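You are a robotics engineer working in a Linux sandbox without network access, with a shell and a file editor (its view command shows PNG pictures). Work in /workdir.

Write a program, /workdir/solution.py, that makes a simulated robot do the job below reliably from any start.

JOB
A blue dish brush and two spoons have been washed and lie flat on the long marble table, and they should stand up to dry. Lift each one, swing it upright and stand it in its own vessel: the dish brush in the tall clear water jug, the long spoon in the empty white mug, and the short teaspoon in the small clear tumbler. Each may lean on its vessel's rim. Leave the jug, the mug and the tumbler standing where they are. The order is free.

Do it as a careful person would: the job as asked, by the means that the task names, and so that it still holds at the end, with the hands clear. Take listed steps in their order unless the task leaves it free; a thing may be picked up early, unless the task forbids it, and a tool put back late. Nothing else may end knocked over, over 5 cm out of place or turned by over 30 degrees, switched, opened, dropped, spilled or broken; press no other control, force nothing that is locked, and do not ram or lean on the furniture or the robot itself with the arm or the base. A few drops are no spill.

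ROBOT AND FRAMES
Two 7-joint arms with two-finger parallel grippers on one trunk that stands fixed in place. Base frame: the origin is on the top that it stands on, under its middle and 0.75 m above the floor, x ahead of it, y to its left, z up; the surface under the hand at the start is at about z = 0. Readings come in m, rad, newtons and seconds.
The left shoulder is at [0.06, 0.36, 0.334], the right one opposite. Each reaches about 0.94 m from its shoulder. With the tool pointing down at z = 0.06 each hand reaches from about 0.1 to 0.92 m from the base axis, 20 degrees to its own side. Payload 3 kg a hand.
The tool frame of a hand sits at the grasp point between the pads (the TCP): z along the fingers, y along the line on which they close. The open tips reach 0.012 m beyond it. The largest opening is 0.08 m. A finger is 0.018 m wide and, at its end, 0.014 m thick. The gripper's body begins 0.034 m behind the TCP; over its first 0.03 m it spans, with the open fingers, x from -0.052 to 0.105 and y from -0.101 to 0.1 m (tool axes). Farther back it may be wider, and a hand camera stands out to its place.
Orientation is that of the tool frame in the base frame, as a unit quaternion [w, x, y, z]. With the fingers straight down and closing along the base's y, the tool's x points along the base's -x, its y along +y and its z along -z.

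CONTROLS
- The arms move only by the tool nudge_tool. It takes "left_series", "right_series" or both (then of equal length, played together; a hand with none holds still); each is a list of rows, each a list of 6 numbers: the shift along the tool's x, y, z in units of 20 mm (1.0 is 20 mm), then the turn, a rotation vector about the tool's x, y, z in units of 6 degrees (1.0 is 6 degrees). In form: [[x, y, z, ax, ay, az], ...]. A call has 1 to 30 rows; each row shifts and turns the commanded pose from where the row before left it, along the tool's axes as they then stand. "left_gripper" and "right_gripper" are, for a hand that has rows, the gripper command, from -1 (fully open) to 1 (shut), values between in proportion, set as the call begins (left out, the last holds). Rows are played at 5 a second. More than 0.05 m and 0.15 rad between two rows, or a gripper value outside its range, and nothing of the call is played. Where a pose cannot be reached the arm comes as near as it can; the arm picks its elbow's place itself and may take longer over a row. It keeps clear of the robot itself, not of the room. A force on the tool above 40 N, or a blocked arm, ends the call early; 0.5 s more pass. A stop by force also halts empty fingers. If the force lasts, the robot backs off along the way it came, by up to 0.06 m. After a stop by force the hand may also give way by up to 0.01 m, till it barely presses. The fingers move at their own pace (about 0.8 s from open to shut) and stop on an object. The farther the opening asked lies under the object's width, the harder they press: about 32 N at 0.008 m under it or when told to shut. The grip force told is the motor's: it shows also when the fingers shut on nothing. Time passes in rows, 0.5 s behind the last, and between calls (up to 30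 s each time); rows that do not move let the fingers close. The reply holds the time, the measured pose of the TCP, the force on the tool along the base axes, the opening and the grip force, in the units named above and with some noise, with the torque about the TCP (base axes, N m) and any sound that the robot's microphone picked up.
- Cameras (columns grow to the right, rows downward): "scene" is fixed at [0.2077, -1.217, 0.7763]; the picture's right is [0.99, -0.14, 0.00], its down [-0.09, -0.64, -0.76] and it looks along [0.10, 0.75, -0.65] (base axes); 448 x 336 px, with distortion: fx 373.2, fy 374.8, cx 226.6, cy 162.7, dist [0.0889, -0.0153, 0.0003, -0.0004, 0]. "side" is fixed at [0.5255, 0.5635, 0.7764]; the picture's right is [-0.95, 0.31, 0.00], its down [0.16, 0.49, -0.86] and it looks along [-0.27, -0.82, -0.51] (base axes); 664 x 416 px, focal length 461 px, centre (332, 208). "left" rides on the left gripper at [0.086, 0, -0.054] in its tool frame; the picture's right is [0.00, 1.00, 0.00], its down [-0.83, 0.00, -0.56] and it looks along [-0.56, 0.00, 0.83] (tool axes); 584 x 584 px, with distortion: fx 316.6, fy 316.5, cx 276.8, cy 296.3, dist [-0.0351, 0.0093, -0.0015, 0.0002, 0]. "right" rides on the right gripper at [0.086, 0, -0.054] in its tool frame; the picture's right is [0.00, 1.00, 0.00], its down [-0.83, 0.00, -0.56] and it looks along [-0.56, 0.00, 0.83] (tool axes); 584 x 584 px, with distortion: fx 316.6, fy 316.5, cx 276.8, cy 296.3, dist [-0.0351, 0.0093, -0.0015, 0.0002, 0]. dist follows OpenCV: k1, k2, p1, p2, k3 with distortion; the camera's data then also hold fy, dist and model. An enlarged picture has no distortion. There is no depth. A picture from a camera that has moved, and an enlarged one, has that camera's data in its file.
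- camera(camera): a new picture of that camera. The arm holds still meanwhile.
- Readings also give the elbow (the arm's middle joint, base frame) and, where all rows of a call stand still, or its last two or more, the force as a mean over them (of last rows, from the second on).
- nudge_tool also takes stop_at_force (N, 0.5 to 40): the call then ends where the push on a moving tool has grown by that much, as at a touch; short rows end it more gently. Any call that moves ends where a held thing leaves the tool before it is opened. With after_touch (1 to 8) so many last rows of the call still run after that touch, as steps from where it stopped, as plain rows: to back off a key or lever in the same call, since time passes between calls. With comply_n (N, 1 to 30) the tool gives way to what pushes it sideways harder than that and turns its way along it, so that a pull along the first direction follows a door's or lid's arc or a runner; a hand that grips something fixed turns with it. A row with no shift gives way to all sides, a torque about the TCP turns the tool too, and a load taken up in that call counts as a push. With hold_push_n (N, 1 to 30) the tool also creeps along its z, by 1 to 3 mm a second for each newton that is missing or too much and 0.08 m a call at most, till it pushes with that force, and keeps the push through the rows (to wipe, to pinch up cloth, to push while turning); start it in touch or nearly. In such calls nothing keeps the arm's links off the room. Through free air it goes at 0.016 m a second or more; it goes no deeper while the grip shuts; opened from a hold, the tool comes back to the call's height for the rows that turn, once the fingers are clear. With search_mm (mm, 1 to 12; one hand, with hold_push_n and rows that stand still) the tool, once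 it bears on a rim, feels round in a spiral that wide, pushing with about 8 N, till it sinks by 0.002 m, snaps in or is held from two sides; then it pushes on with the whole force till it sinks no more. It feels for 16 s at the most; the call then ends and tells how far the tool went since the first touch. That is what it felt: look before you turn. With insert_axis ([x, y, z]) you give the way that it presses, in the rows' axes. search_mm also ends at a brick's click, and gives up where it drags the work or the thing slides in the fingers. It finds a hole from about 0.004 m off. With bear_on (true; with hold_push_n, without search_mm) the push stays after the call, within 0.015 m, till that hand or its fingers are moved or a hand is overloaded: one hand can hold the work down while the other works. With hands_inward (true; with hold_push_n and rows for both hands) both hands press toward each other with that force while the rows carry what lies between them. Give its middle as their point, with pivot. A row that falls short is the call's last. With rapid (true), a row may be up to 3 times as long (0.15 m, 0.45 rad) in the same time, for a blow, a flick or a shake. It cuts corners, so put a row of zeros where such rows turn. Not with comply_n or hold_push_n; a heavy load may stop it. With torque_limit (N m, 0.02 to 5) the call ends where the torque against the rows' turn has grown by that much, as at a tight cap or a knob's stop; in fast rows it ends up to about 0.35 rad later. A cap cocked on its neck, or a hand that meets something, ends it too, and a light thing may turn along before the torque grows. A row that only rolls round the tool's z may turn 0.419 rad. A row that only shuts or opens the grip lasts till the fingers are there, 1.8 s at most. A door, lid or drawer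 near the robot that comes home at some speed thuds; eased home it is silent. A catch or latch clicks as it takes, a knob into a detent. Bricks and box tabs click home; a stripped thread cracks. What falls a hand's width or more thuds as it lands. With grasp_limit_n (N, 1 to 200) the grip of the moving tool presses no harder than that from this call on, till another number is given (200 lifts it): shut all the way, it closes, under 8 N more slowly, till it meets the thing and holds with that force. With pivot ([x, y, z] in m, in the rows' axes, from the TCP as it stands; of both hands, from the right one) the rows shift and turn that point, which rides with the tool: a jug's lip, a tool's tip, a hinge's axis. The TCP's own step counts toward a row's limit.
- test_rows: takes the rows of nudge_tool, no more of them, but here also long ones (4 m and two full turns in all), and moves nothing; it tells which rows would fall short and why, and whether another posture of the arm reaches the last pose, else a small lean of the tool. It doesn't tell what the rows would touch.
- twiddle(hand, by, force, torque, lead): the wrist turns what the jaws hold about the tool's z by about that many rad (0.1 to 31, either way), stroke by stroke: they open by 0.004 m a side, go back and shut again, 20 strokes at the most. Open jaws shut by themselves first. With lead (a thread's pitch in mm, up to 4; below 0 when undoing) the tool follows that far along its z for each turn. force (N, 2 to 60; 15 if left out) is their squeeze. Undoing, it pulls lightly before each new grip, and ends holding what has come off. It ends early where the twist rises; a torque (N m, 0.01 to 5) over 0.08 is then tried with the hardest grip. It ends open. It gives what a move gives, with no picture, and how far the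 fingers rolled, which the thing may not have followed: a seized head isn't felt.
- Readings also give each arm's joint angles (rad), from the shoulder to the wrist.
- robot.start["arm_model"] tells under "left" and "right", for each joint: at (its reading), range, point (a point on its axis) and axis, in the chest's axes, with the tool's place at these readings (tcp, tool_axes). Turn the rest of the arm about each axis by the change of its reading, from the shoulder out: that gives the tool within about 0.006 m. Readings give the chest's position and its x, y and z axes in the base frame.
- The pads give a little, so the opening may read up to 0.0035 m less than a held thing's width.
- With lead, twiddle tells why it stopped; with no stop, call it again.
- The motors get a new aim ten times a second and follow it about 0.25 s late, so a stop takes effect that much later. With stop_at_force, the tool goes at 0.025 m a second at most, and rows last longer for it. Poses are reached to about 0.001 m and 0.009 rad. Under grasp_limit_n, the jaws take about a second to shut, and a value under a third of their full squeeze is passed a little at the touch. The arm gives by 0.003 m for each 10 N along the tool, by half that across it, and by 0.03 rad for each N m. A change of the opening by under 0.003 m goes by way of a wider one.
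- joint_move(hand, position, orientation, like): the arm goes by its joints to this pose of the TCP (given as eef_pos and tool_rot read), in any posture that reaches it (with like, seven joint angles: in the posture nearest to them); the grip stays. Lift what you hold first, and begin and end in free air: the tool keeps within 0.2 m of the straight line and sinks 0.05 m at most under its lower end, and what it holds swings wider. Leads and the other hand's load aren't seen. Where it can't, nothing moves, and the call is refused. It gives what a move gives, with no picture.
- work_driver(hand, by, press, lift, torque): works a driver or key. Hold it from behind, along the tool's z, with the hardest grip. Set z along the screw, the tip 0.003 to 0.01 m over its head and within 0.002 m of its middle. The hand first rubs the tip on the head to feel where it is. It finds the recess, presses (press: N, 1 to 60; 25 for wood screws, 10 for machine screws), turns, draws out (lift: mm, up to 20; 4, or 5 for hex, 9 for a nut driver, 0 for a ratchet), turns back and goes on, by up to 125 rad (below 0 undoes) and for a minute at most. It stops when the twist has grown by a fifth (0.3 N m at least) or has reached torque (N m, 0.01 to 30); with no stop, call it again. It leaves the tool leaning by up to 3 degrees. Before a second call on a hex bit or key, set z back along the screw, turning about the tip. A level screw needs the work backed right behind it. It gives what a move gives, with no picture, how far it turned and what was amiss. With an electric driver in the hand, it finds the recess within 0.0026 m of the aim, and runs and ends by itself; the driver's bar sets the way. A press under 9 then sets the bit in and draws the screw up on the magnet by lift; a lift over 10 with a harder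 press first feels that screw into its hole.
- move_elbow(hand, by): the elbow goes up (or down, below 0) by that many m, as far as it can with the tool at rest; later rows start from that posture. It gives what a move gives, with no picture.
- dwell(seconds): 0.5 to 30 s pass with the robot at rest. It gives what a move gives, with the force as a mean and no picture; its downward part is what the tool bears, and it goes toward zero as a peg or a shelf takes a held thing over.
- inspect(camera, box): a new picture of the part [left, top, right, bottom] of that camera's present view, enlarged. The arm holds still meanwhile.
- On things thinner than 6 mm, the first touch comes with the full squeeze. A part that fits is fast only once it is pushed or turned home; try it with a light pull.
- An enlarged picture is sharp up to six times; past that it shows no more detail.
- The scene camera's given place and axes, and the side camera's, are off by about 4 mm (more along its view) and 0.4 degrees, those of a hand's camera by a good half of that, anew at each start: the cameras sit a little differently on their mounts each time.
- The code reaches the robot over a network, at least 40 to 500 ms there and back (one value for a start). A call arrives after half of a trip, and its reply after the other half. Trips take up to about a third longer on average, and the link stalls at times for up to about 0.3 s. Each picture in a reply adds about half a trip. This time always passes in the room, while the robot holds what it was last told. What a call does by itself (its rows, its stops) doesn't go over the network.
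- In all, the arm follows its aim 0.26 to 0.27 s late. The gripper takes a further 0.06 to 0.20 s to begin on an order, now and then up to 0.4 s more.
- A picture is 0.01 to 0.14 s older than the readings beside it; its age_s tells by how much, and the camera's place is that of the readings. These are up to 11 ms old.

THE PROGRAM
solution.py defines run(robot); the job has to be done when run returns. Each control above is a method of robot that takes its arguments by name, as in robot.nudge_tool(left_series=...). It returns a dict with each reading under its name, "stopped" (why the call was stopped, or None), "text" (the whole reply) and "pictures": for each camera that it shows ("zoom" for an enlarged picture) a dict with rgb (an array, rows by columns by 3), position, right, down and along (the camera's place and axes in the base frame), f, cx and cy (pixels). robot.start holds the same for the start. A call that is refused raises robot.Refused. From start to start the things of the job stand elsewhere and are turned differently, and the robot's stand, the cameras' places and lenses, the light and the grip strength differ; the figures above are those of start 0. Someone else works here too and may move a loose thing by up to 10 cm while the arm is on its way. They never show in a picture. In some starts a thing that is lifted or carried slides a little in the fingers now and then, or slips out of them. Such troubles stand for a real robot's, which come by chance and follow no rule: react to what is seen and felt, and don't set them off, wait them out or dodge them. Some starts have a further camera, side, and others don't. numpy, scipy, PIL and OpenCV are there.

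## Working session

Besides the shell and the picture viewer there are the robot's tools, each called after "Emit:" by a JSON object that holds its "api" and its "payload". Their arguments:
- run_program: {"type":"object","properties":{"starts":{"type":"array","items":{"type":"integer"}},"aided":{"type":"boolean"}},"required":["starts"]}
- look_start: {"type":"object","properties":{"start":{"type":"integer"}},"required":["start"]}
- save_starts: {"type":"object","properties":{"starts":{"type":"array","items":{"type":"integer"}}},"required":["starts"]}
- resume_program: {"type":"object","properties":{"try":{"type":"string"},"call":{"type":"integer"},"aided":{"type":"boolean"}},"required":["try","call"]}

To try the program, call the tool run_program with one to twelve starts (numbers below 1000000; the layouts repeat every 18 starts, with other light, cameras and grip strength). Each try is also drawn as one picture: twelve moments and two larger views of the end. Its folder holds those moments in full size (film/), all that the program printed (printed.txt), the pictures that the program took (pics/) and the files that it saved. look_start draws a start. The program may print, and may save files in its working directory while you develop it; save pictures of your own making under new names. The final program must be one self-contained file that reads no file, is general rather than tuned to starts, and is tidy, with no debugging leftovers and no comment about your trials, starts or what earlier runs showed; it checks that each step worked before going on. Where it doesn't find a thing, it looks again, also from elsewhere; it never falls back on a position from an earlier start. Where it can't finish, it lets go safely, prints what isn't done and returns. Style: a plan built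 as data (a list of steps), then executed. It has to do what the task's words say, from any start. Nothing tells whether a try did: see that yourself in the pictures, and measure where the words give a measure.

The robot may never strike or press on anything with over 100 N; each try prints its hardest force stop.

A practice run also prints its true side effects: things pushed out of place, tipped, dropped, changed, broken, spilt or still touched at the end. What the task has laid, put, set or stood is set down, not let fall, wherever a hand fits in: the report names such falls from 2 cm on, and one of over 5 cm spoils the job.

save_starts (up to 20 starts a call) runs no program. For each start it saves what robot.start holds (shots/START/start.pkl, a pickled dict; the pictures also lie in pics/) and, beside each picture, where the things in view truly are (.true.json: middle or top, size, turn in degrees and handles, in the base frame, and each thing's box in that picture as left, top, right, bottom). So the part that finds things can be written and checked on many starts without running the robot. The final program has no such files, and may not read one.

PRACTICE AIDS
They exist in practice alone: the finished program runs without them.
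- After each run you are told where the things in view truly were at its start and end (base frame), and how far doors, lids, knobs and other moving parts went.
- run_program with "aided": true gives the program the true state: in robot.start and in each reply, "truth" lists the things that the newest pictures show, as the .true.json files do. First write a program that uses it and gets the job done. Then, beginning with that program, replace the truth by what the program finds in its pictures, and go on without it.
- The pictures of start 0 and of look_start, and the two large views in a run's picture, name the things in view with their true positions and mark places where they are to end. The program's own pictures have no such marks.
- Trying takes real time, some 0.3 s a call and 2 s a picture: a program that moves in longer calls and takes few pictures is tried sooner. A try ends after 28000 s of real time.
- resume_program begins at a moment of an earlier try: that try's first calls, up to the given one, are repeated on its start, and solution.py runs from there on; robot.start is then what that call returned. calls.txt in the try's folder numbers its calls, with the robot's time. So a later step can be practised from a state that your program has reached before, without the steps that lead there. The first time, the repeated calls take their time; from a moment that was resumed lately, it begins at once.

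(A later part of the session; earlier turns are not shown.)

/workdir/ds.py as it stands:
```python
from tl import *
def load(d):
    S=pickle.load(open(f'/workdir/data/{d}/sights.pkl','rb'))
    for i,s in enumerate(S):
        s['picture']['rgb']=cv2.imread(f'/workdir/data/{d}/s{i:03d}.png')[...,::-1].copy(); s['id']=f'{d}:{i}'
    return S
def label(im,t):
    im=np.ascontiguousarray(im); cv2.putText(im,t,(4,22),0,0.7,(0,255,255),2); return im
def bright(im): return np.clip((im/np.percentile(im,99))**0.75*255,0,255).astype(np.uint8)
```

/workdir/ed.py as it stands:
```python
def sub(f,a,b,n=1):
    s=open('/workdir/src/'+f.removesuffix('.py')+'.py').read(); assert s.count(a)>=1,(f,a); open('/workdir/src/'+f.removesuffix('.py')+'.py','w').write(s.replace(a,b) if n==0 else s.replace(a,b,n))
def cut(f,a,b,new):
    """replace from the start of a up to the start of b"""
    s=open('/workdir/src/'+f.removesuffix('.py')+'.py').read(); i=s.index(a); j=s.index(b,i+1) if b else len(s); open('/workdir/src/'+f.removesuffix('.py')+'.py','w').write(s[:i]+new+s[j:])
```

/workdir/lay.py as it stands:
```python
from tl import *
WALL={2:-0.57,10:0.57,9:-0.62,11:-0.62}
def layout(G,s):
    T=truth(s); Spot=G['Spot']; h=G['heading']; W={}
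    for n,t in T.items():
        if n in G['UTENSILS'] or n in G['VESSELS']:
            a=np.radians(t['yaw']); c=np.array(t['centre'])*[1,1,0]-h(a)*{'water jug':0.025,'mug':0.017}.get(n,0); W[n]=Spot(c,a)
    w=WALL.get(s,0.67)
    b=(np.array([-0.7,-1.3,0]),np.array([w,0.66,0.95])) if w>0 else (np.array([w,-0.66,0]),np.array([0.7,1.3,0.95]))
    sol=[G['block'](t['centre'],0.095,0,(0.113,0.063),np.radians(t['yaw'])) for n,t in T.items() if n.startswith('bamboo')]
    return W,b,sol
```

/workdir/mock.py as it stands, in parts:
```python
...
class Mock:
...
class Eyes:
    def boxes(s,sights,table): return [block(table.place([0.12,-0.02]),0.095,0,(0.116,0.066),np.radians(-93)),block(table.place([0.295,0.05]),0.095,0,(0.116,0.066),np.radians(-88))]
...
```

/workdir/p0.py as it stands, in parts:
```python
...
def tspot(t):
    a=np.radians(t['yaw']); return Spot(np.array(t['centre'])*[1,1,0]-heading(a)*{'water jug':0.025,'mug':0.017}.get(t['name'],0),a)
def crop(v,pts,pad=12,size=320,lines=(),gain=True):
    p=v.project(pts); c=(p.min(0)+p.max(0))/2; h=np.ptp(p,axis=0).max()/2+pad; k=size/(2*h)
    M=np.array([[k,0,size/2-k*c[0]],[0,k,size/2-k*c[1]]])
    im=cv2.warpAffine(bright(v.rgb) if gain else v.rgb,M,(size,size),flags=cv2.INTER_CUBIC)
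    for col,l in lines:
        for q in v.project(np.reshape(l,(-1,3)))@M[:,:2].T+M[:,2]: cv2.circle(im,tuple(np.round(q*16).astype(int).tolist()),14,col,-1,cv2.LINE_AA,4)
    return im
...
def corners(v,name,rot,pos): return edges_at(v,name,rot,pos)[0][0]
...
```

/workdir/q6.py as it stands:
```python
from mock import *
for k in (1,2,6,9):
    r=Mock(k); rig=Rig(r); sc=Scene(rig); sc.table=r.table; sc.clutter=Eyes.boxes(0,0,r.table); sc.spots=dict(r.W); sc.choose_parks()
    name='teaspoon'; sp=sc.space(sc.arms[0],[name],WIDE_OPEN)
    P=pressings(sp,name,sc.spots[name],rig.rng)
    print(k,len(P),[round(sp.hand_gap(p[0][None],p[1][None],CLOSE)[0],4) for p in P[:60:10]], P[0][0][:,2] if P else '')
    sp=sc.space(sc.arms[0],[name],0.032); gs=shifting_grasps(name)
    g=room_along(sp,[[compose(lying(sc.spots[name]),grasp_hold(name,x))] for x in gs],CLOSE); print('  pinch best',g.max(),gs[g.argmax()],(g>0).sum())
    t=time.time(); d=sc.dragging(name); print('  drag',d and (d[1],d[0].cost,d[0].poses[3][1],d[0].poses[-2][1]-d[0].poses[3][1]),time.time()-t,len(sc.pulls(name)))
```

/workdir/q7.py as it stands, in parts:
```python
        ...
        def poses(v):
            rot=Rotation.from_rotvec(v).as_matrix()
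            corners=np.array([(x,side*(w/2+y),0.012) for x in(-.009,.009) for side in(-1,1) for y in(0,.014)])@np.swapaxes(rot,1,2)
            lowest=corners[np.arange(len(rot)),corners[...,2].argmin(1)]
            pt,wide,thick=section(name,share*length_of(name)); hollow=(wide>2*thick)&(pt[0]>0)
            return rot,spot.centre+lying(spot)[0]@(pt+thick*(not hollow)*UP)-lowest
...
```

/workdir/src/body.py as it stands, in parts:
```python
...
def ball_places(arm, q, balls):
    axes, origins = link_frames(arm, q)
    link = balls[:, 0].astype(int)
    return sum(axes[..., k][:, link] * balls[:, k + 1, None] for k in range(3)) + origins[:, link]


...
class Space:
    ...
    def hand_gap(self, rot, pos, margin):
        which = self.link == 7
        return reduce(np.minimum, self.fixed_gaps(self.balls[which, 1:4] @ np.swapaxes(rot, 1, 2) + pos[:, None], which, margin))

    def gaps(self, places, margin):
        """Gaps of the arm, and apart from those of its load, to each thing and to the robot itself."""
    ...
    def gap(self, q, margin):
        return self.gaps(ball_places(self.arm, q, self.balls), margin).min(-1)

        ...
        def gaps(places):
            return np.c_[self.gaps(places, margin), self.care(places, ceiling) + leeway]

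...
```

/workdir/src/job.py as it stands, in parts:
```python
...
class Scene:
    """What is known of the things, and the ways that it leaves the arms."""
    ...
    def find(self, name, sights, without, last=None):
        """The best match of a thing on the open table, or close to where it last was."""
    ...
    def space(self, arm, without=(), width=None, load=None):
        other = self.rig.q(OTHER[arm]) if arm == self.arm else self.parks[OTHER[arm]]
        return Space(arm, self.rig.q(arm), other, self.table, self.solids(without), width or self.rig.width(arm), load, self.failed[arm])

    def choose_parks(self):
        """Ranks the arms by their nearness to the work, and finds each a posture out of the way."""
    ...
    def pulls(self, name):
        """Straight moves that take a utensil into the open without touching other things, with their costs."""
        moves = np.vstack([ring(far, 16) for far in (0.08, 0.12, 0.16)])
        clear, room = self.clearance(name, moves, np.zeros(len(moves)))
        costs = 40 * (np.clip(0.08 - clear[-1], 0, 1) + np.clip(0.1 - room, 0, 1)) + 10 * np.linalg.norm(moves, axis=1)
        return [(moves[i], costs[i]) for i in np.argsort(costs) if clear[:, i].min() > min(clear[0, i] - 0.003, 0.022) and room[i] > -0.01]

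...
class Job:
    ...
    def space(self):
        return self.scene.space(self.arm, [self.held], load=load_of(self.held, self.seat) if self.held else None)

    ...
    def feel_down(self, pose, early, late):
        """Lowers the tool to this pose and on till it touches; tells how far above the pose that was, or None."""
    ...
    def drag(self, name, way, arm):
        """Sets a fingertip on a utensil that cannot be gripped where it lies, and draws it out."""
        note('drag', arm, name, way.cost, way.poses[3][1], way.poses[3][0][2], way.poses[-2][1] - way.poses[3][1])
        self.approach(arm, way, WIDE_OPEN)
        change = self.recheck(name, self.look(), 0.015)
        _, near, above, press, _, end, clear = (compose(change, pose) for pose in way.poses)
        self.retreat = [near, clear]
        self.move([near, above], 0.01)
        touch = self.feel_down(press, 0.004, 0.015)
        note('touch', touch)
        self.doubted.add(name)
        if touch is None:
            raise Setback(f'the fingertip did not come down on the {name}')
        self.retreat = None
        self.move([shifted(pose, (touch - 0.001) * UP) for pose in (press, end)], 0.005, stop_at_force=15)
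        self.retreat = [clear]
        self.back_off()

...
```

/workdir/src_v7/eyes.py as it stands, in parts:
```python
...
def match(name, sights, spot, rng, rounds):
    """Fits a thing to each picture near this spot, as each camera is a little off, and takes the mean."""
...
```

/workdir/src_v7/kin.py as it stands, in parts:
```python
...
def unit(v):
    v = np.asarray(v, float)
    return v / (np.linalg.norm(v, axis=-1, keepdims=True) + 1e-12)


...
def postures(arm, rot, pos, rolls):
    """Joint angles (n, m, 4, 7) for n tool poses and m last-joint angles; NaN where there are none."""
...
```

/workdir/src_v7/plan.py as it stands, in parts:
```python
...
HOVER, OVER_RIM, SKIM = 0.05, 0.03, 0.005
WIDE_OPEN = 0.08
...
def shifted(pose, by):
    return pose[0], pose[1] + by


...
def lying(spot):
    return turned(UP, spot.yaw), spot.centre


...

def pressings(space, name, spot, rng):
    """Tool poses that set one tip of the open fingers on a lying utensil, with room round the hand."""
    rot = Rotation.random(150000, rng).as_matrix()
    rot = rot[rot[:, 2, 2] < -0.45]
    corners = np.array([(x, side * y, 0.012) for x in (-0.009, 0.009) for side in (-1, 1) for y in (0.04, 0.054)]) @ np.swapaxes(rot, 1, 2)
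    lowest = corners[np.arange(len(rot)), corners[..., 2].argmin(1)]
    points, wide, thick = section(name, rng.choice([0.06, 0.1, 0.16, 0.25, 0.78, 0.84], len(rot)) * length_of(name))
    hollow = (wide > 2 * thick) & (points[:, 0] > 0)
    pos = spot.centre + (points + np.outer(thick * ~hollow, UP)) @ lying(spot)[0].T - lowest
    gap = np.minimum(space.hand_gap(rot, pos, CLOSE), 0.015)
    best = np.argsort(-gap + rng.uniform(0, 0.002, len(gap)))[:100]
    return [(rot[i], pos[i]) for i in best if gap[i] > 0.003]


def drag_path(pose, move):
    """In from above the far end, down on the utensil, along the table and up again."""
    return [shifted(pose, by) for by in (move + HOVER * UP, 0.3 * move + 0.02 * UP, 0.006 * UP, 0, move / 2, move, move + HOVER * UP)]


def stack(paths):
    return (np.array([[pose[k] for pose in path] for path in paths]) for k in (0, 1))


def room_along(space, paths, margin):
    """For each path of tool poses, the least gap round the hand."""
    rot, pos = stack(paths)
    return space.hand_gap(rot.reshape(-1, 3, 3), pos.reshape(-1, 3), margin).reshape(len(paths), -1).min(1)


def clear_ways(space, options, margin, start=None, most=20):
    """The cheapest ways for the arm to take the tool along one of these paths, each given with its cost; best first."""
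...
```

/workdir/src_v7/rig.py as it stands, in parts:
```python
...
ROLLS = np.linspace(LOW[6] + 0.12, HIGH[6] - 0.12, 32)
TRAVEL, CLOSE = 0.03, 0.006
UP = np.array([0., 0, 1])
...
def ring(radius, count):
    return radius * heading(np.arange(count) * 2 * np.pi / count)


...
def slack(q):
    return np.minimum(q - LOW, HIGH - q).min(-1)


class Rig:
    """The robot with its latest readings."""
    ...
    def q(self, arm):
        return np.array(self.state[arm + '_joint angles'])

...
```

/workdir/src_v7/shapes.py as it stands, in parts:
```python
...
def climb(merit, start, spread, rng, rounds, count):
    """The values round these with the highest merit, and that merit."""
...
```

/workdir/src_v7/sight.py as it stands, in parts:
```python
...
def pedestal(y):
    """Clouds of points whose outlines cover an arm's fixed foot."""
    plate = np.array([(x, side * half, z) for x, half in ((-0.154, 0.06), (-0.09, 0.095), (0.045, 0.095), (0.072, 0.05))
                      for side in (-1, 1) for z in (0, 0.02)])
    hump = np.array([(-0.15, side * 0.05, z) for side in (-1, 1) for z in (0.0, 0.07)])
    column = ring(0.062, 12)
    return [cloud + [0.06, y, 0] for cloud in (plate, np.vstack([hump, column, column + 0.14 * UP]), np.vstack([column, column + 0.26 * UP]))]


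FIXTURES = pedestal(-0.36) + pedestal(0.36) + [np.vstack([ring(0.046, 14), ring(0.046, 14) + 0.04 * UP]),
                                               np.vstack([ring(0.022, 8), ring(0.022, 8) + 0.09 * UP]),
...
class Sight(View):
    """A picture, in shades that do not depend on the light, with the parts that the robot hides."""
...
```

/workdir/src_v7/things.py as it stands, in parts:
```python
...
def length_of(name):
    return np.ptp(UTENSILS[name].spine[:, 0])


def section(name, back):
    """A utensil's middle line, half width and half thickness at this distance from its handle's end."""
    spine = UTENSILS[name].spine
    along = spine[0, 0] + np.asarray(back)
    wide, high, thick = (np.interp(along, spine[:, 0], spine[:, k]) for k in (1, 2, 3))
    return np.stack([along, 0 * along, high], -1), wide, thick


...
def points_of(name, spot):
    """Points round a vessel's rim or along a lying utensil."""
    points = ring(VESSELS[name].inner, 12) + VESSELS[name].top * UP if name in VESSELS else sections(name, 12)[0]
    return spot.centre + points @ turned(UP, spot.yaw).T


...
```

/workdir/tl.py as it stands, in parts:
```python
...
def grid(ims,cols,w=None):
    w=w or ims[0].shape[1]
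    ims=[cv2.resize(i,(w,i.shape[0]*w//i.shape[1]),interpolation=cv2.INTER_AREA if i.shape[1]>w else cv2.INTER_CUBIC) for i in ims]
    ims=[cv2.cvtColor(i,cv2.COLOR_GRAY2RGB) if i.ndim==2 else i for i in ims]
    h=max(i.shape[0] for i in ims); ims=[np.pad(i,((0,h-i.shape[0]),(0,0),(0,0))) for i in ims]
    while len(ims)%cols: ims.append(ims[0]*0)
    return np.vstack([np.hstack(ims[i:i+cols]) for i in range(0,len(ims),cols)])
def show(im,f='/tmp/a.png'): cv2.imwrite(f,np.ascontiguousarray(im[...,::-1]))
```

View /tmp/a.png

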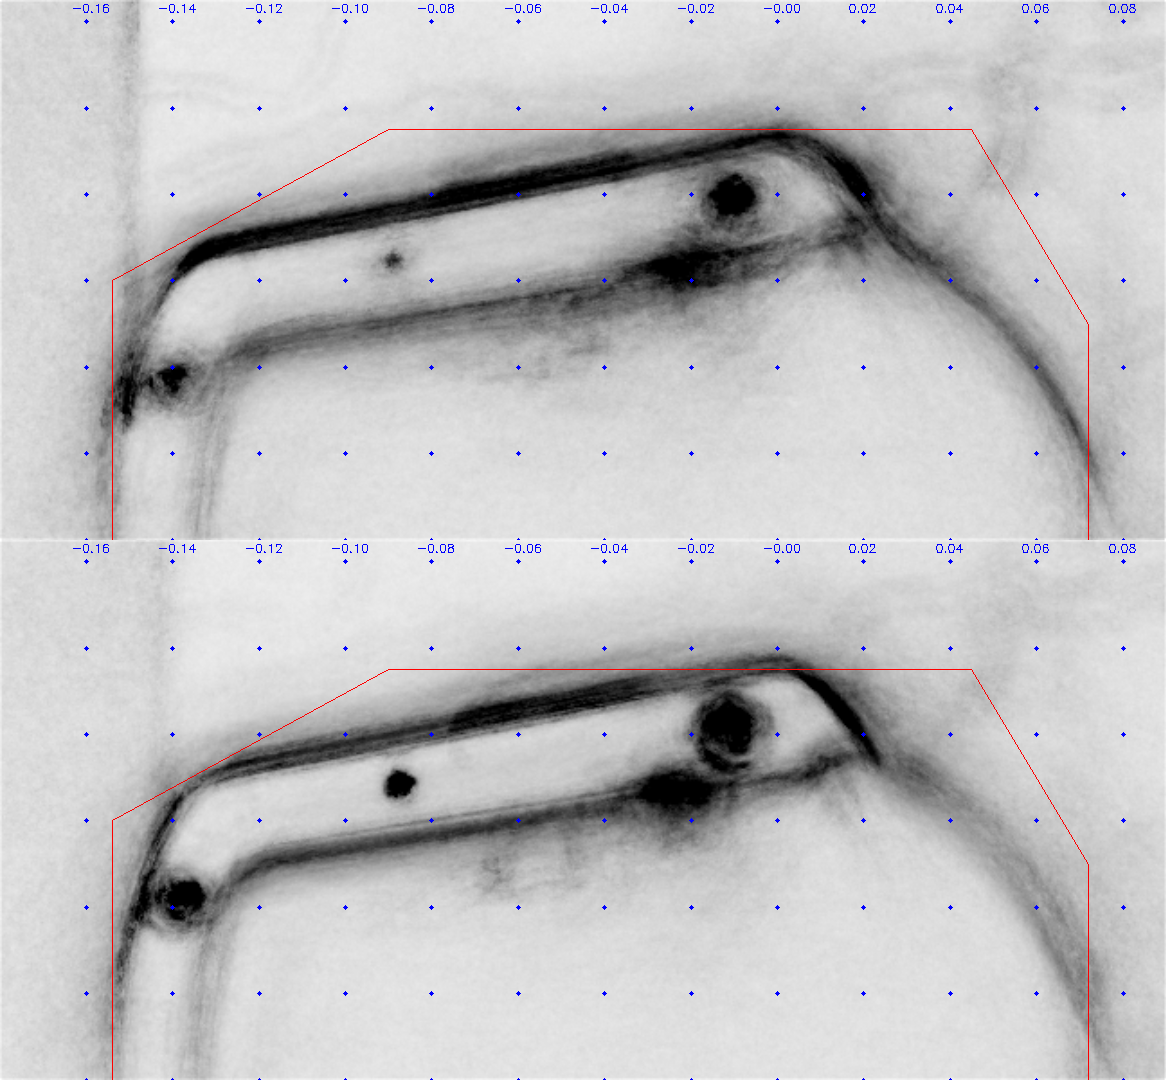

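```bash
cd /workdir; export OMP_NUM_THREADS=1; python3 - <<'E'
from ed import *
cut('sight',"    plate = np.array([(x, side * half, z)","FIXTURES","""    plate = np.array([(x, side * half, z) for x, half in ((-0.138, 0.066), (0.003, 0.095), (0.022, 0.075)) for side in (-1, 1) for z in (0, 0.008)])
    hump = np.array([(-0.132, side * 0.042, z) for side in (-1, 1) for z in (0.0, 0.07)])
    column = ring(0.06, 12)
    return [cloud + [0.06, y, 0] for cloud in (plate, np.vstack([hump, ring(0.075, 16), column + 0.14 * UP]), np.vstack([column, column + 0.26 * UP]))]


""")
E
cat > q9.py <<'E'
from p0 import *
ims=[]
for d,ks in (('026_19',(88,85,15,14,12,39)),('024_19',(11,25,10,8)),('026_20',(20,9))):
    S=pickle.load(open(f'data/{d}/sights.pkl','rb'))
    def get(i):
        s=S[i]; s['picture']['rgb']=cv2.imread(f'data/{d}/s{i:03d}.png')[...,::-1].copy(); return Sight(s['picture'],s['camera'],s['state'])
    sv=[i for i,s in enumerate(S) if 'survey' in s['why'] and 'look' in s['why']]; t=S[sv[-1]]['truth']['teaspoon']; sp=tspot(t)
    V=[get(i) for i in sv]; print(d,sv,'true-spot match',match('teaspoon',V,sp,rng,5)[:2])
    for i in ks:
        v=get(i); m=match('teaspoon',[v],sp,rng,5); f=find('teaspoon',[v],sp.centre[:2]-.03,sp.centre[:2]+.03,lambda p:np.ones(p.shape[:-1],bool),rng,None)
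        print('  ',i,'%.2f'%np.linalg.norm(v.eye-sp.centre),'match %.2f %.2f'%m[:2],(1000*(m.spot.centre-sp.centre)).round(),'find %.2f %.2f'%f[:2],f.spot and ((1000*(f.spot.centre-sp.centre)).round(),round(np.degrees(f.spot.yaw-sp.yaw))%360,f.spot.lie))
        v.rgb=np.where(v.shown[...,None]>0,v.rgb,v.rgb*np.array([1,.75,.75])).astype(np.uint8)
        ims.append(crop(v,points_of('teaspoon',sp),pad=25,lines=[((0,255,0),corners(v,'teaspoon',*[x[None] for x in lying(m.spot)]))]))
show(grid(ims,4))
E
python3 q9.py
```

```text
026_19 [4, 5, 6, 7, 8, 9] true-spot match (np.float64(0.8544790487255826), np.float64(0.9016529747774782))
   88 0.20 match 0.64 0.49 [ 0. -1.  0.] find 0.64 0.49 (array([-1.,  2.,  0.]), 357, 0)
   85 0.21 match 0.56 0.49 [-5.  1.  0.] find 0.59 0.59 (array([-5.,  5.,  0.]), 356, 0)
   15 0.21 match 0.45 0.49 [-4.  1.  0.] find 0.60 0.41 (array([27., 14.,  0.]), 350, 0)
   14 0.24 match 0.46 0.49 [1. 1. 0.] find 0.57 0.49 (array([1., 5., 0.]), 354, 0)
   12 0.27 match 0.60 0.36 [-3.  2.  0.] find 0.71 0.37 (array([-10.,  21.,   0.]), 195, 0)
   39 0.29 match 0.70 0.43 [ 1. -0.  0.] find 0.71 0.44 (array([3., 1., 0.]), 359, 0)
024_19 [4, 5, 6, 7, 8, 9] true-spot match (np.float64(0.8833359773812024), np.float64(0.9014789469592352))
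   11 0.22 match 0.44 0.54 [2. 3. 0.] find 0.48 0.23 (array([ 18., -10.,   0.]), 163, 0)
   25 0.31 match 0.53 0.46 [-3.  4.  0.] find 0.60 0.33 (array([-20.,  -5.,   0.]), 7, 0)
   10 0.31 match 0.56 0.42 [-3.  0.  0.] find 0.79 0.33 (array([-22.,  -1.,   0.]), 1, 0)
   8 0.55 match 0.40 0.28 [-4.  3.  0.] find 0.48 0.25 (array([-20.,  -1.,   0.]), 6, 0)
026_20 [4, 5, 6, 7, 8, 9] true-spot match (np.float64(0.8779801167301094), np.float64(0.7898798626933524))
   20 0.21 match 0.53 0.49 [-3.  5.  0.] find 0.65 1.34 (array([-28.,  -4.,   0.]), 331, 0)
   9 0.50 match 0.35 0.27 [1. 3. 0.] find 0.00 0.10 (array([  9., -27.,   0.]), 339, 0)
```

View /tmp/a.png

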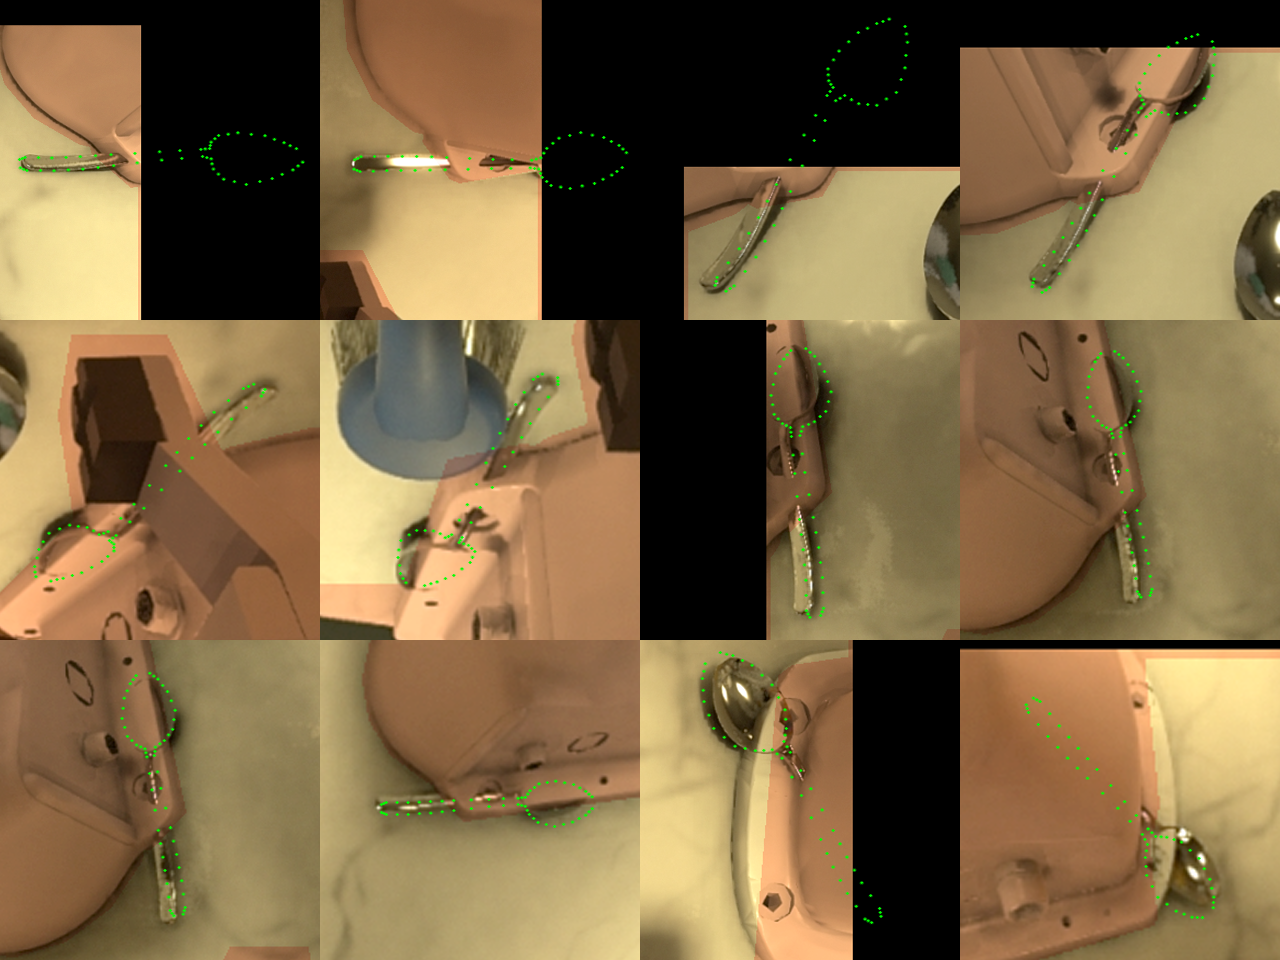

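```bash
cd /workdir; export OMP_NUM_THREADS=1; python3 - <<'E'
from ed import *
cut('plan',"def pressings(","def stack(",'''def pressings(space, name, spot, rng):
    """Tool poses that set one tip of the open fingers on a lying utensil, turned to leave most room round the hand."""
    def rate(rot, backs):
        corners = np.array([(x, side * y, 0.012) for x in (-0.009, 0.009) for side in (-1, 1) for y in (0.04, 0.054)]) @ np.swapaxes(rot, 1, 2)
        points, wide, thick = section(name, backs)
        hollow = (wide > 2 * thick) & (points[:, 0] > 0)
        pos = spot.centre + (points + np.outer(thick * ~hollow, UP)) @ lying(spot)[0].T - corners[np.arange(len(rot)), corners[..., 2].argmin(1)]
        return pos, np.minimum(space.hand_gap(rot, pos, CLOSE), 0.015) - (rot[:, 2, 2] > -0.45)

    rot, backs = Rotation.random(60000, rng).as_matrix(), rng.choice([0.045, 0.1, 0.16, 0.25, 0.78, 0.84, 0.9], 60000) * length_of(name)
    best = np.argsort(rng.uniform(0, 0.004, len(rot)) - rate(rot, backs)[1])[:100]
    rot, backs = rot[best], backs[best]
    for spread in (0.1, 0.07, 0.05, 0.03):
        turns = Rotation.from_rotvec(np.vstack([0 * UP, rng.normal(0, spread, (39, 3))])).as_matrix()
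        tries = rot[:, None] @ turns
        rot = tries[np.arange(len(rot)), rate(tries.reshape(-1, 3, 3), np.repeat(backs, len(turns)))[1].reshape(len(rot), -1).argmax(1)]
    return [(turn, pos) for turn, pos, gap in zip(rot, *rate(rot, backs)) if gap > 0]


def drag_path(pose, move):
    """In from above the far end, down on the utensil, along the table and up again."""
    slant = unit(move) + UP
    return [shifted(pose, by) for by in (move + HOVER * UP, 0.025 * slant, 0.005 * slant, 0, move / 2, move, move + HOVER * UP)]


''')
sub('job',"touch = self.feel_down(press, 0.004, 0.015)","touch = self.feel_down(press, 0.002, 0.015)")
sub('job',"press, _, end","press, _, end")
sub('job',"way.poses[3][1], way.poses[3][0][2]","way.poses[3][1], way.poses[3][0][:, 2]")
sub('sight',"((-0.138, 0.066), (0.003, 0.095)","((-0.155, 0.02), (-0.139, 0.067), (0.003, 0.095)")
E
python3 q6.py; (python3 mock.py 1 9 > /tmp/m1.txt & python3 mock.py 2 6 > /tmp/m2.txt; wait); cat /tmp/m1.txt /tmp/m2.txt | cut -c1-700
```

```text
1 42 [np.float64(0.0035), np.float64(0.0013), np.float64(0.0014), np.float64(0.002), np.float64(0.0012)] [-0.871 -0.074 -0.486]
  pinch best -0.025441790857035955 Grasp(cost=2.73, back=np.float64(0.0083916), tilt=np.float64(0.8726646259971648), side=1, skew=np.float64(0.0)) 0
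  drag None 6.596205234527588 9
2 60 [np.float64(0.0047), np.float64(0.0018), np.float64(0.0024), np.float64(0.0004), np.float64(0.0004), np.float64(0.0046)] [ 0.207 -0.867 -0.453]
  pinch best -0.01677754154647276 Grasp(cost=3.7700000000000005, back=np.float64(0.07832160000000002), tilt=np.float64(-0.8726646259971648), side=-1, skew=np.float64(0.4188790204786391)) 0
  drag None 8.369595289230347 5
6 100 [np.float64(0.0278), np.float64(0.0276), np.float64(0.0207), np.float64(0.0152), np.float64(0.0208), np.float64(0.0262)] [ 0.545 -0.089 -0.834]
  pinch best 0.026227127562534903 Grasp(cost=4.305, back=np.float64(0.0083916), tilt=np.float64(0.5759586531581288), side=1, skew=np.float64(0.4188790204786391)) 133
  drag ('right', np.float64(3.5894174424327927), array([-0.032, -0.555,  0.022]), array([ 0.061, -0.148,  0.   ])) 5.760174989700317 10
9 100 [np.float64(0.0167), np.float64(0.0161), np.float64(0.0176), np.float64(0.016), np.float64(0.0162), np.float64(0.0153)] [ 0.438 -0.694 -0.572]
  pinch best -0.01640414906722275 Grasp(cost=3.7700000000000005, back=np.float64(0.07832160000000002), tilt=np.float64(-0.8726646259971648), side=-1, skew=np.float64(0.4188790204786391)) 0
  drag ('left', np.float64(4.238513624397186), array([0.013, 0.485, 0.034]), array([-0.111,  0.046,  0.   ])) 6.761795282363892 23
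1 +++++++++++++++++++a6++++++++++++a done 3 {'j': 157, 'c': 51, 'n': 90} 119s shift left spoon (0.37, 0.076, 0.175, 1.0, 0.0) skim | drag left teaspoon 3.421 [ 0.105 -0.22 0.017] [-0.77 | shift left teaspoon (1.17, 0.028, 0.175, -1.0, 0.0)  | shift right brush (0.2, 0.119, -0.0, -1.0, 0.0) skim ['SETBACK the right hand did not get through: it fell short', 'SETBACK there is no room to lift the teaspoon'] 
9 ++++++a3++++++++++++++++++++++a3 done 3 {'j': 123, 'c': 55, 'n': 99} 120s drag left teaspoon 3.663 [0.005 0.511 0.035] [ 0.607 | shift left spoon (1.345, 0.057, 0.576, 1.0, 0.0) ski | shift left teaspoon (2.45, 0.067, 0.175, 1.0, 0.419) | shift left teaspoon (0.62, 0.056, 0.349, 1.0, 0.0) s | shift left brush (0.37, 0.099, 0.175, 1.0, 0.0) skim ['SETBACK the teaspoon is better left till there is more room'] 
2 +++++++++++++++++++a-a4-b3-c3-a-b3+c6+++++a done 2 {'j': 147, 'c': 41, 'n': 71} 218s shift left spoon (1.17, 0.038, -0.175, -1.0, 0.0) sk | shift left spoon (1.245, 0.076, 0.785, 1.0, 0.0) ski | shift left brush (0.37, 0.099, 0.175, -1.0, 0.0) HIG ['Not done: the teaspoon is not in the tumbler, as there is no room to lift the teaspoon.', 'SETBACK the dish brush is better left till there is more room', 'SETBACK there is no clear way for the left arm', 'SETBACK there is no room to lift the teaspoon'] 
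6 ++++++++++++++++a-a3-b3+c++++a-a9+b++++a done 3 {'j': 137, 'c': 49, 'n': 81} 99s shift right teaspoon (2.17, 0.028, 0.873, 1.0, 0.0)  | shift left spoon (0.2, 0.091, -0.0, -1.0, 0.0) skim  | shift right brush (0.45, 0.119, 0.175, -1.0, 0.0) sk [] 
```

```bash
cd /workdir; export OMP_NUM_THREADS=1; cat > q10.py <<'E'
from mock import *
k=int(sys.argv[1]); r=Mock(k); rig=Rig(r); sc=Scene(rig); sc.table=r.table; sc.clutter=Eyes.boxes(0,0,r.table); sc.spots=dict(r.W); sc.choose_parks()
if len(sys.argv)>2:
    for n in('spoon','dish brush'): del sc.spots[n]; sc.stood.add(n)
name='teaspoon'; pulls=sc.pulls(name); print([(m.round(2).tolist(),round(c,1)) for m,c in pulls[:8]]); sc.arm=None
for arm in sc.arms:
    sp=sc.space(arm,[name],WIDE_OPEN); P=pressings(sp,name,sc.spots[name],rig.rng)
    D=[(drag_path(p,m),c) for p in P for m,c in pulls[:6]]; room=room_along(sp,[d[0] for d in D],CLOSE).reshape(len(P),-1)
    print(arm,len(P),'paths with room',(room>0).sum(0),len(clear_ways(sp,D,CLOSE)))
    seen=set()
    for p,rm in zip(P,room):
        key=tuple(np.round(np.r_[p[0][:,2],p[0][:,0]]*2.5))
        if key in seen: continue
        seen.add(key); q=postures(arm,*p,ROLLS).reshape(-1,7); q=q[slack(q)>0.05]; G_=sp.gaps(ball_places(arm,q,sp.balls),CLOSE) if len(q) else None
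        print('  z',p[0][:,2].round(2),'x',p[0][:,0].round(2),p[1],'gap %.4f path %.4f'%(sp.hand_gap(p[0][None],p[1][None],CLOSE)[0],rm.max()),len(q),len(q) and ('slack %.2f'%slack(q).max(),'gap %.3f'%G_.min(1).max(),G_[G_.min(1).argmax()].argmin()-G_.shape[1]))
E
python3 q10.py 2 alone
```

```text
[([-0.11, -0.11, 0.0], np.float64(2.0)), ([-0.06, -0.15, 0.0], np.float64(2.5)), ([-0.08, -0.08, 0.0], np.float64(3.0)), ([-0.05, -0.11, 0.0], np.float64(3.5)), ([-0.0, -0.16, 0.0], np.float64(4.1)), ([-0.11, -0.05, 0.0], np.float64(4.1)), ([-0.06, -0.06, 0.0], np.float64(4.2)), ([-0.07, -0.03, 0.0], np.float64(4.3))]
left 97 paths with room [ 0  7  0 12  0  0] 0
  z [ 0.42 -0.78 -0.46] x [ 0.48 -0.23  0.84] [-0.143  0.386  0.034] gap 0.0062 path -0.0186 18 ('slack 0.46', 'gap -0.081', np.int64(-19))
  z [ 0.85 -0.29 -0.45] x [ 0.32 -0.41  0.86] [-0.085  0.456  0.033] gap 0.0060 path -0.0026 20 ('slack 0.50', 'gap -0.097', np.int64(-19))
  z [ 0.64 -0.61 -0.46] x [ 0.55 -0.05  0.84] [-0.133  0.374  0.035] gap 0.0057 path 0.0001 20 ('slack 0.49', 'gap -0.095', np.int64(-11))
  z [ 0.7  -0.54 -0.46] x [ 0.52 -0.04  0.85] [-0.131  0.37   0.033] gap 0.0058 path 0.0016 21 ('slack 0.51', 'gap -0.075', np.int64(-19))
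  z [ 0.85 -0.16 -0.51] x [-0.23  0.75 -0.62] [-0.084  0.439  0.05 ] gap 0.0033 path -0.0170 18 ('slack 0.42', 'gap -0.058', np.int64(-20))
  z [ 0.47 -0.75 -0.47] x [ 0.52 -0.19  0.83] [-0.14   0.382  0.036] gap 0.0058 path -0.0144 19 ('slack 0.48', 'gap -0.093', np.int64(-11))
  z [ 0.21 -0.71 -0.67] x [ 0.27 -0.61  0.74] [-0.152  0.394  0.024] gap 0.0059 path -0.0250 18 ('slack 0.30', 'gap -0.053', np.int64(-20))
  z [ 0.84 -0.21 -0.51] x [-0.18  0.76 -0.62] [-0.082  0.438  0.05 ] gap 0.0034 path -0.0216 18 ('slack 0.41', 'gap -0.070', np.int64(-20))
  z [ 0.53 -0.71 -0.46] x [ 0.62 -0.04  0.78] [-0.133  0.38   0.041] gap 0.0051 path -0.0012 19 ('slack 0.48', 'gap -0.106', np.int64(-11))
  z [ 0.26 -0.55 -0.79] x [-0.55  0.59 -0.6 ] [-0.142  0.379  0.029] gap 0.0022 path -0.0035 12 ('slack 0.18', 'gap -0.054', np.int64(-11))
  z [ 0.66 -0.54 -0.51] x [-0.72 -0.29 -0.62] [-0.113  0.376  0.05 ] gap 0.0035 path -0.0016 22 ('slack 0.40', 'gap -0.091', np.int64(-11))
  z [ 0.3  -0.8  -0.53] x [ 0.2  -0.49  0.85] [-0.148  0.389  0.02 ] gap 0.0028 path -0.0288 18 ('slack 0.41', 'gap -0.060', np.int64(-20))
  z [ 0.31 -0.78 -0.55] x [-0.76  0.15 -0.64] [-0.129  0.385  0.048] gap 0.0023 path -0.0031 18 ('slack 0.35', 'gap -0.050', np.int64(-20))
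  z [ 0.25 -0.57 -0.78] x [-0.55  0.58 -0.6 ] [-0.142  0.38   0.03 ] gap 0.0021 path -0.0041 13 ('slack 0.17', 'gap -0.053', np.int64(-11))
  z [ 0.77  0.37 -0.51] x [-0.63  0.45 -0.63] [-0.105  0.445  0.049] gap 0.0019 path -0.0023 16 ('slack 0.31', 'gap -0.075', np.int64(-10))
  z [ 0.77  0.44 -0.46] x [ 0.6  -0.26  0.75] [-0.116  0.448  0.044] gap 0.0037 path -0.0028 20 ('slack 0.44', 'gap -0.075', np.int64(-10))
  z [ 0.21 -0.76 -0.61] x [ 0.34 -0.53  0.78] [-0.15   0.394  0.029] gap 0.0055 path -0.0225 20 ('slack 0.34', 'gap -0.045', np.int64(-20))
  z [ 0.6   0.08 -0.79] x [-0.79  0.14 -0.59] [-0.098  0.461  0.029] gap 0.0023 path -0.0040 16 ('slack 0.21', 'gap -0.020', np.int64(-20))
  z [ 0.8   0.34 -0.49] x [-0.6   0.5  -0.63] [-0.104  0.444  0.05 ] gap 0.0021 path -0.0020 16 ('slack 0.33', 'gap -0.083', np.int64(-10))
  z [ 0.34 -0.44 -0.83] x [-0.57  0.6  -0.56] [-0.141  0.374  0.024] gap 0.0022 path -0.0020 13 ('slack 0.20', 'gap -0.048', np.int64(-11))
  z [ 0.11 -0.77 -0.63] x [-0.63  0.44 -0.64] [-0.139  0.389  0.043] gap 0.0018 path -0.0089 14 ('slack 0.23', 'gap -0.015', np.int64(-20))
  z [ 0.88 -0.11 -0.45] x [ 0.35 -0.5   0.79] [-0.092  0.453  0.041] gap 0.0052 path 0.0005 19 ('slack 0.47', 'gap -0.057', np.int64(-20))
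  z [ 0.55 -0.1  -0.83] x [-0.8   0.21 -0.55] [-0.088  0.461  0.023] gap 0.0020 path -0.0054 16 ('slack 0.18', 'gap -0.049', np.int64(-11))
  z [ 0.84 -0.11 -0.53] x [ 0.53 -0.07  0.85] [-0.095  0.457  0.019] gap 0.0020 path -0.0058 20 ('slack 0.47', 'gap -0.060', np.int64(-20))
  z [ 0.8  -0.02 -0.6 ] x [ 0.59 -0.21  0.78] [-0.098  0.461  0.029] gap 0.0050 path -0.0006 20 ('slack 0.41', 'gap -0.047', np.int64(-10))
  z [ 0.74 -0.5  -0.45] x [ 0.15 -0.53  0.84] [-0.073  0.448  0.036] gap 0.0050 path -0.0305 21 ('slack 0.46', 'gap -0.092', np.int64(-19))
  z [ 0.4  -0.44 -0.8 ] x [-0.66  0.47 -0.59] [-0.134  0.369  0.027] gap 0.0015 path -0.0028 16 ('slack 0.22', 'gap -0.048', np.int64(-11))
  z [ 0.23 -0.74 -0.64] x [-0.68  0.34 -0.65] [-0.135  0.384  0.042] gap 0.0018 path -0.0030 14 ('slack 0.24', 'gap -0.043', np.int64(-20))
  z [ 0.81  0.32 -0.48] x [ 0.58 -0.38  0.72] [-0.108  0.449  0.045] gap 0.0034 path -0.0007 22 ('slack 0.41', 'gap -0.095', np.int64(-10))
right 97 paths with room [0 7 0 9 0 0] 0
  z [ 0.81 -0.25 -0.54] x [ 0.49 -0.23  0.84] [-0.088  0.461  0.024] gap 0.0061 path -0.0003 0 0
  z [ 0.4  -0.79 -0.47] x [ 0.47 -0.26  0.84] [-0.144  0.386  0.033] gap 0.0063 path -0.0202 0 0
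  z [ 0.86  0.15 -0.49] x [ 0.5  -0.45  0.74] [-0.101  0.451  0.044] gap 0.0040 path -0.0004 0 0
  z [ 0.79 -0.25 -0.56] x [ 0.52 -0.19  0.83] [-0.089  0.462  0.021] gap 0.0062 path -0.0004 0 0
  z [ 0.4  -0.76 -0.51] x [-0.78  0.   -0.63] [-0.125  0.384  0.05 ] gap 0.0029 path -0.0027 0 0
  z [ 0.82 -0.27 -0.51] x [-0.14  0.77 -0.62] [-0.079  0.437  0.05 ] gap 0.0035 path -0.0269 0 0
  z [ 0.21 -0.7  -0.68] x [ 0.26 -0.63  0.73] [-0.152  0.394  0.024] gap 0.0059 path -0.0242 0 0
  z [ 0.86 -0.01 -0.51] x [-0.37  0.69 -0.63] [-0.089  0.443  0.05 ] gap 0.0029 path -0.0042 0 0
  z [ 0.61 -0.65 -0.45] x [ 0.55 -0.06  0.83] [-0.134  0.376  0.036] gap 0.0057 path -0.0017 0 0
  z [ 0.77  0.45 -0.45] x [ 0.59 -0.26  0.76] [-0.117  0.448  0.043] gap 0.0037 path -0.0040 0 0
  z [ 0.66  0.25 -0.71] x [-0.75  0.19 -0.63] [-0.103  0.456  0.037] gap 0.0019 path -0.0033 0 0
  z [ 0.72  0.52 -0.46] x [ 0.61 -0.15  0.78] [-0.123  0.447  0.042] gap 0.0038 path -0.0080 5 ('slack 0.27', 'gap -0.055', np.int64(-10))
  z [ 0.34 -0.44 -0.83] x [-0.57  0.6  -0.56] [-0.141  0.374  0.024] gap 0.0022 path -0.0020 0 0
  z [ 0.66 -0.56 -0.51] x [-0.73 -0.29 -0.62] [-0.113  0.377  0.05 ] gap 0.0035 path -0.0016 0 0
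  z [ 0.76  0.45 -0.46] x [ 0.6  -0.24  0.76] [-0.118  0.448  0.043] gap 0.0038 path -0.0039 0 0
  z [ 0.61  0.09 -0.79] x [-0.79  0.14 -0.6 ] [-0.098  0.46   0.029] gap 0.0022 path -0.0039 0 0
  z [ 0.63  0.17 -0.76] x [-0.78  0.14 -0.61] [-0.102  0.459  0.033] gap 0.0021 path -0.0036 0 0
  z [ 0.6  -0.62 -0.51] x [-0.76 -0.23 -0.61] [-0.116  0.378  0.05 ] gap 0.0033 path -0.0019 0 0
  z [ 0.85 -0.08 -0.52] x [ 0.52 -0.08  0.85] [-0.095  0.457  0.021] gap 0.0019 path -0.0057 0 0
  z [ 0.18 -0.64 -0.75] x [-0.54  0.57 -0.62] [-0.143  0.384  0.034] gap 0.0021 path -0.0088 0 0
  z [ 0.59  0.03 -0.8 ] x [-0.8   0.15 -0.58] [-0.096  0.461  0.027] gap 0.0023 path -0.0042 0 0
  z [ 0.7   0.21 -0.68] x [-0.71  0.29 -0.64] [-0.1    0.455  0.039] gap 0.0018 path -0.0032 0 0
  z [ 0.83  0.22 -0.52] x [-0.54  0.56 -0.63] [-0.098  0.445  0.049] gap 0.0023 path -0.0019 0 0
  z [ 0.83 -0.28 -0.47] x [ 0.21 -0.63  0.75] [-0.082  0.446  0.044] gap 0.0045 path -0.0157 0 0
  z [ 0.2  -0.7  -0.68] x [ 0.25 -0.64  0.73] [-0.153  0.395  0.023] gap 0.0060 path -0.0254 0 0
  z [ 0.15 -0.73 -0.66] x [-0.61  0.46 -0.64] [-0.139  0.387  0.041] gap 0.0018 path -0.0078 0 0
  z [ 0.52 -0.16 -0.84] x [-0.8   0.26 -0.54] [-0.084  0.46   0.022] gap 0.0017 path -0.0061 0 0
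  z [ 0.83  0.17 -0.52] x [-0.51  0.59 -0.62] [-0.096  0.445  0.049] gap 0.0024 path -0.0019 0 0
  z [ 0.6  -0.66 -0.45] x [0.65 0.07 0.76] [-0.128  0.377  0.044] gap 0.0049 path 0.0001 0 0
  z [ 0.28 -0.79 -0.54] x [ 0.19 -0.51  0.84] [-0.148  0.39   0.02 ] gap 0.0028 path -0.0295 0 0
```

```bash
cd /workdir; export OMP_NUM_THREADS=1; cat > q11.py <<'E'
from mock import *
k=2; r=Mock(k); rig=Rig(r); sc=Scene(rig); sc.table=r.table; sc.clutter=Eyes.boxes(0,0,r.table); sc.spots=dict(r.W); sc.choose_parks(); rng=rig.rng
for n in('spoon','dish brush'): del sc.spots[n]
if sys.argv[1]=='stood': sc.stood|={'spoon','dish brush'}
name='teaspoon'; spot=sc.spots[name]; sc.arm=None
for arm in sc.arms:
  for w in(0.08,0.001):
    sp=sc.space(arm,[name],w)
    def poses(v,share):
        rot=Rotation.from_rotvec(v).as_matrix()
        corners=np.array([(x,side*(w/2+y),0.012) for x in(-.009,.009) for side in(-1,1) for y in(0,.014)])@np.swapaxes(rot,1,2)
        pt,wide,thick=section(name,share*length_of(name))
        return rot,spot.centre+lying(spot)[0]@pt-corners[np.arange(len(rot)),corners[...,2].argmin(1)]
    for share in (0.9,0.96):
        def full(v):
            rot,pos=poses(v,share); hg=sp.hand_gap(rot,pos,CLOSE); out=np.full(len(v),-1.0); Q=np.zeros((len(v),7))
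            ok=np.flatnonzero((hg>-0.012)&(rot[:,2,2]<-0.4))[:1500]
            if len(ok):
                q=postures(arm,rot[ok],pos[ok],ROLLS[::2]).reshape(len(ok),-1,7); good=slack(q)>0.1; g=np.full(good.shape,-1.0); qq=q[good]
                if len(qq): g[good]=np.concatenate([sp.gap(qq[i:i+1000],CLOSE) for i in range(0,len(qq),1000)])
                out[ok]=g.max(1); Q[ok]=q[np.arange(len(ok)),g.argmax(1)]
            return out,Q
        V=Rotation.random(30000,rng).as_rotvec(); m=full(V)[0]; res=[]
        for i in np.argsort(-m)[:4]:
            v,b=climb(lambda v:full(v)[0],V[i],np.full(3,0.1),rng,8,60); res.append((b,v))
        b,v=max(res,key=lambda o:o[0]); rot,pos=poses(v[None],share); q=full(v[None])[1]
        print(arm,w,share,'%.4f'%b,'z',rot[0][:,2].round(2),'x',rot[0][:,0].round(2),pos[0],q[0].round(2),np.round([o[0] for o in res],3),flush=True)
E
(python3 q11.py none > /tmp/m1.txt & python3 q11.py stood > /tmp/m2.txt; wait); cat /tmp/m1.txt; echo; cat /tmp/m2.txt
```

```text
left 0.08 0.9 0.0034 z [ 0.03 -0.89 -0.46] x [ 0.57 -0.36  0.74] [-0.141  0.402  0.045] [ 1.48 -0.45  2.52  2.8  -0.51  0.93  0.36] [0.003 0.003 0.002 0.002]
left 0.08 0.96 0.0074 z [ 0.63  0.25 -0.73] x [-0.77  0.17 -0.61] [-0.109  0.463  0.039] [-1.17 -0.59 -2.08  2.91 -0.39  0.72 -2.82] [0.007 0.007 0.007 0.007]
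left 0.001 0.9 0.0021 z [ 0.16 -0.81 -0.56] x [ 0.21 -0.52  0.83] [-0.115  0.411  0.021] [ 2.38 -1.18  2.2   2.77  0.89  1.11 -1.05] [ 0.002 -0.     0.002  0.002]
left 0.001 0.96 0.0051 z [ 0.66  0.05 -0.75] x [-0.64  0.56 -0.52] [-0.103  0.422  0.028] [-1.09 -0.54 -2.16  2.88 -0.55  0.81 -3.17] [0.005 0.005 0.002 0.005]
right 0.08 0.9 -0.0037 z [ 0.52  0.74 -0.43] x [-0.77  0.19 -0.61] [-0.12   0.434  0.053] [-0.67 -1.4   2.21  1.28 -0.56  0.37 -3.53] [-0.004 -0.004 -0.005 -0.006]
right 0.08 0.96 -0.0024 z [ 0.51  0.74 -0.44] x [-0.8   0.22 -0.55] [-0.122  0.439  0.057] [ 2.48  1.42 -0.96  1.26 -0.47  0.35 -3.53] [-0.003 -0.002 -0.004 -0.008]
right 0.001 0.9 -0.0177 z [ 0.61  0.33 -0.72] x [0.73 0.11 0.68] [-0.106  0.42   0.023] [ 2.41  1.6  -1.1   0.91  0.44  0.94 -1.4 ] [-0.018 -0.018 -0.022 -0.031]
right 0.001 0.96 -0.0089 z [ 0.54  0.35 -0.76] x [-0.82  0.   -0.58] [-0.109  0.425  0.027] [ 2.44  1.61 -1.16  0.96  0.62  0.89  1.78] [-0.012 -0.009 -0.026 -0.011]

left 0.08 0.9 0.0034 z [ 0.03 -0.89 -0.46] x [ 0.57 -0.36  0.74] [-0.141  0.402  0.045] [ 1.48 -0.45  2.52  2.8  -0.51  0.93  0.36] [0.003 0.003 0.003 0.002]
left 0.08 0.96 0.0060 z [-0.06 -0.73 -0.68] x [ 0.43 -0.63  0.65] [-0.151  0.405  0.041] [-0.52  1.37 -0.98  2.87  1.21  1.08 -1.05] [0.005 0.006 0.006 0.006]
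left 0.001 0.9 0.0021 z [ 0.16 -0.81 -0.56] x [ 0.21 -0.52  0.83] [-0.115  0.411  0.021] [ 1.71 -0.57  2.4   2.83 -0.06  0.78 -0.34] [ 0.002  0.002  0.002 -0.001]
left 0.001 0.96 0.0020 z [-0.03 -0.87 -0.48] x [ 0.25 -0.48  0.84] [-0.118  0.421  0.025] [-1.5   0.52 -0.62  2.82 -0.38  0.83  0.01] [0.001 0.001 0.002 0.002]
right 0.08 0.9 -0.0037 z [ 0.52  0.74 -0.43] x [-0.77  0.19 -0.61] [-0.12   0.434  0.053] [-0.67 -1.4   2.21  1.28 -0.56  0.37 -3.53] [-0.004 -0.004 -0.005 -0.006]
right 0.08 0.96 -0.0024 z [ 0.51  0.74 -0.44] x [-0.8   0.22 -0.55] [-0.122  0.439  0.057] [ 2.48  1.42 -0.96  1.26 -0.47  0.35 -3.53] [-0.003 -0.002 -0.004 -0.008]
right 0.001 0.9 -0.0265 z [ 0.62  0.48 -0.62] x [0.68 0.06 0.73] [-0.108  0.417  0.024] [-0.76 -1.38  2.35  1.14 -0.21  0.67 -1.05] [-0.027 -0.028 -0.027 -0.032]
right 0.001 0.96 -0.0109 z [ 0.52  0.39 -0.76] x [-0.82 -0.02 -0.58] [-0.109  0.425  0.027] [ 2.44  1.55 -1.06  1.03  0.51  0.79  1.78] [-0.015 -0.011 -0.025 -0.011]
```

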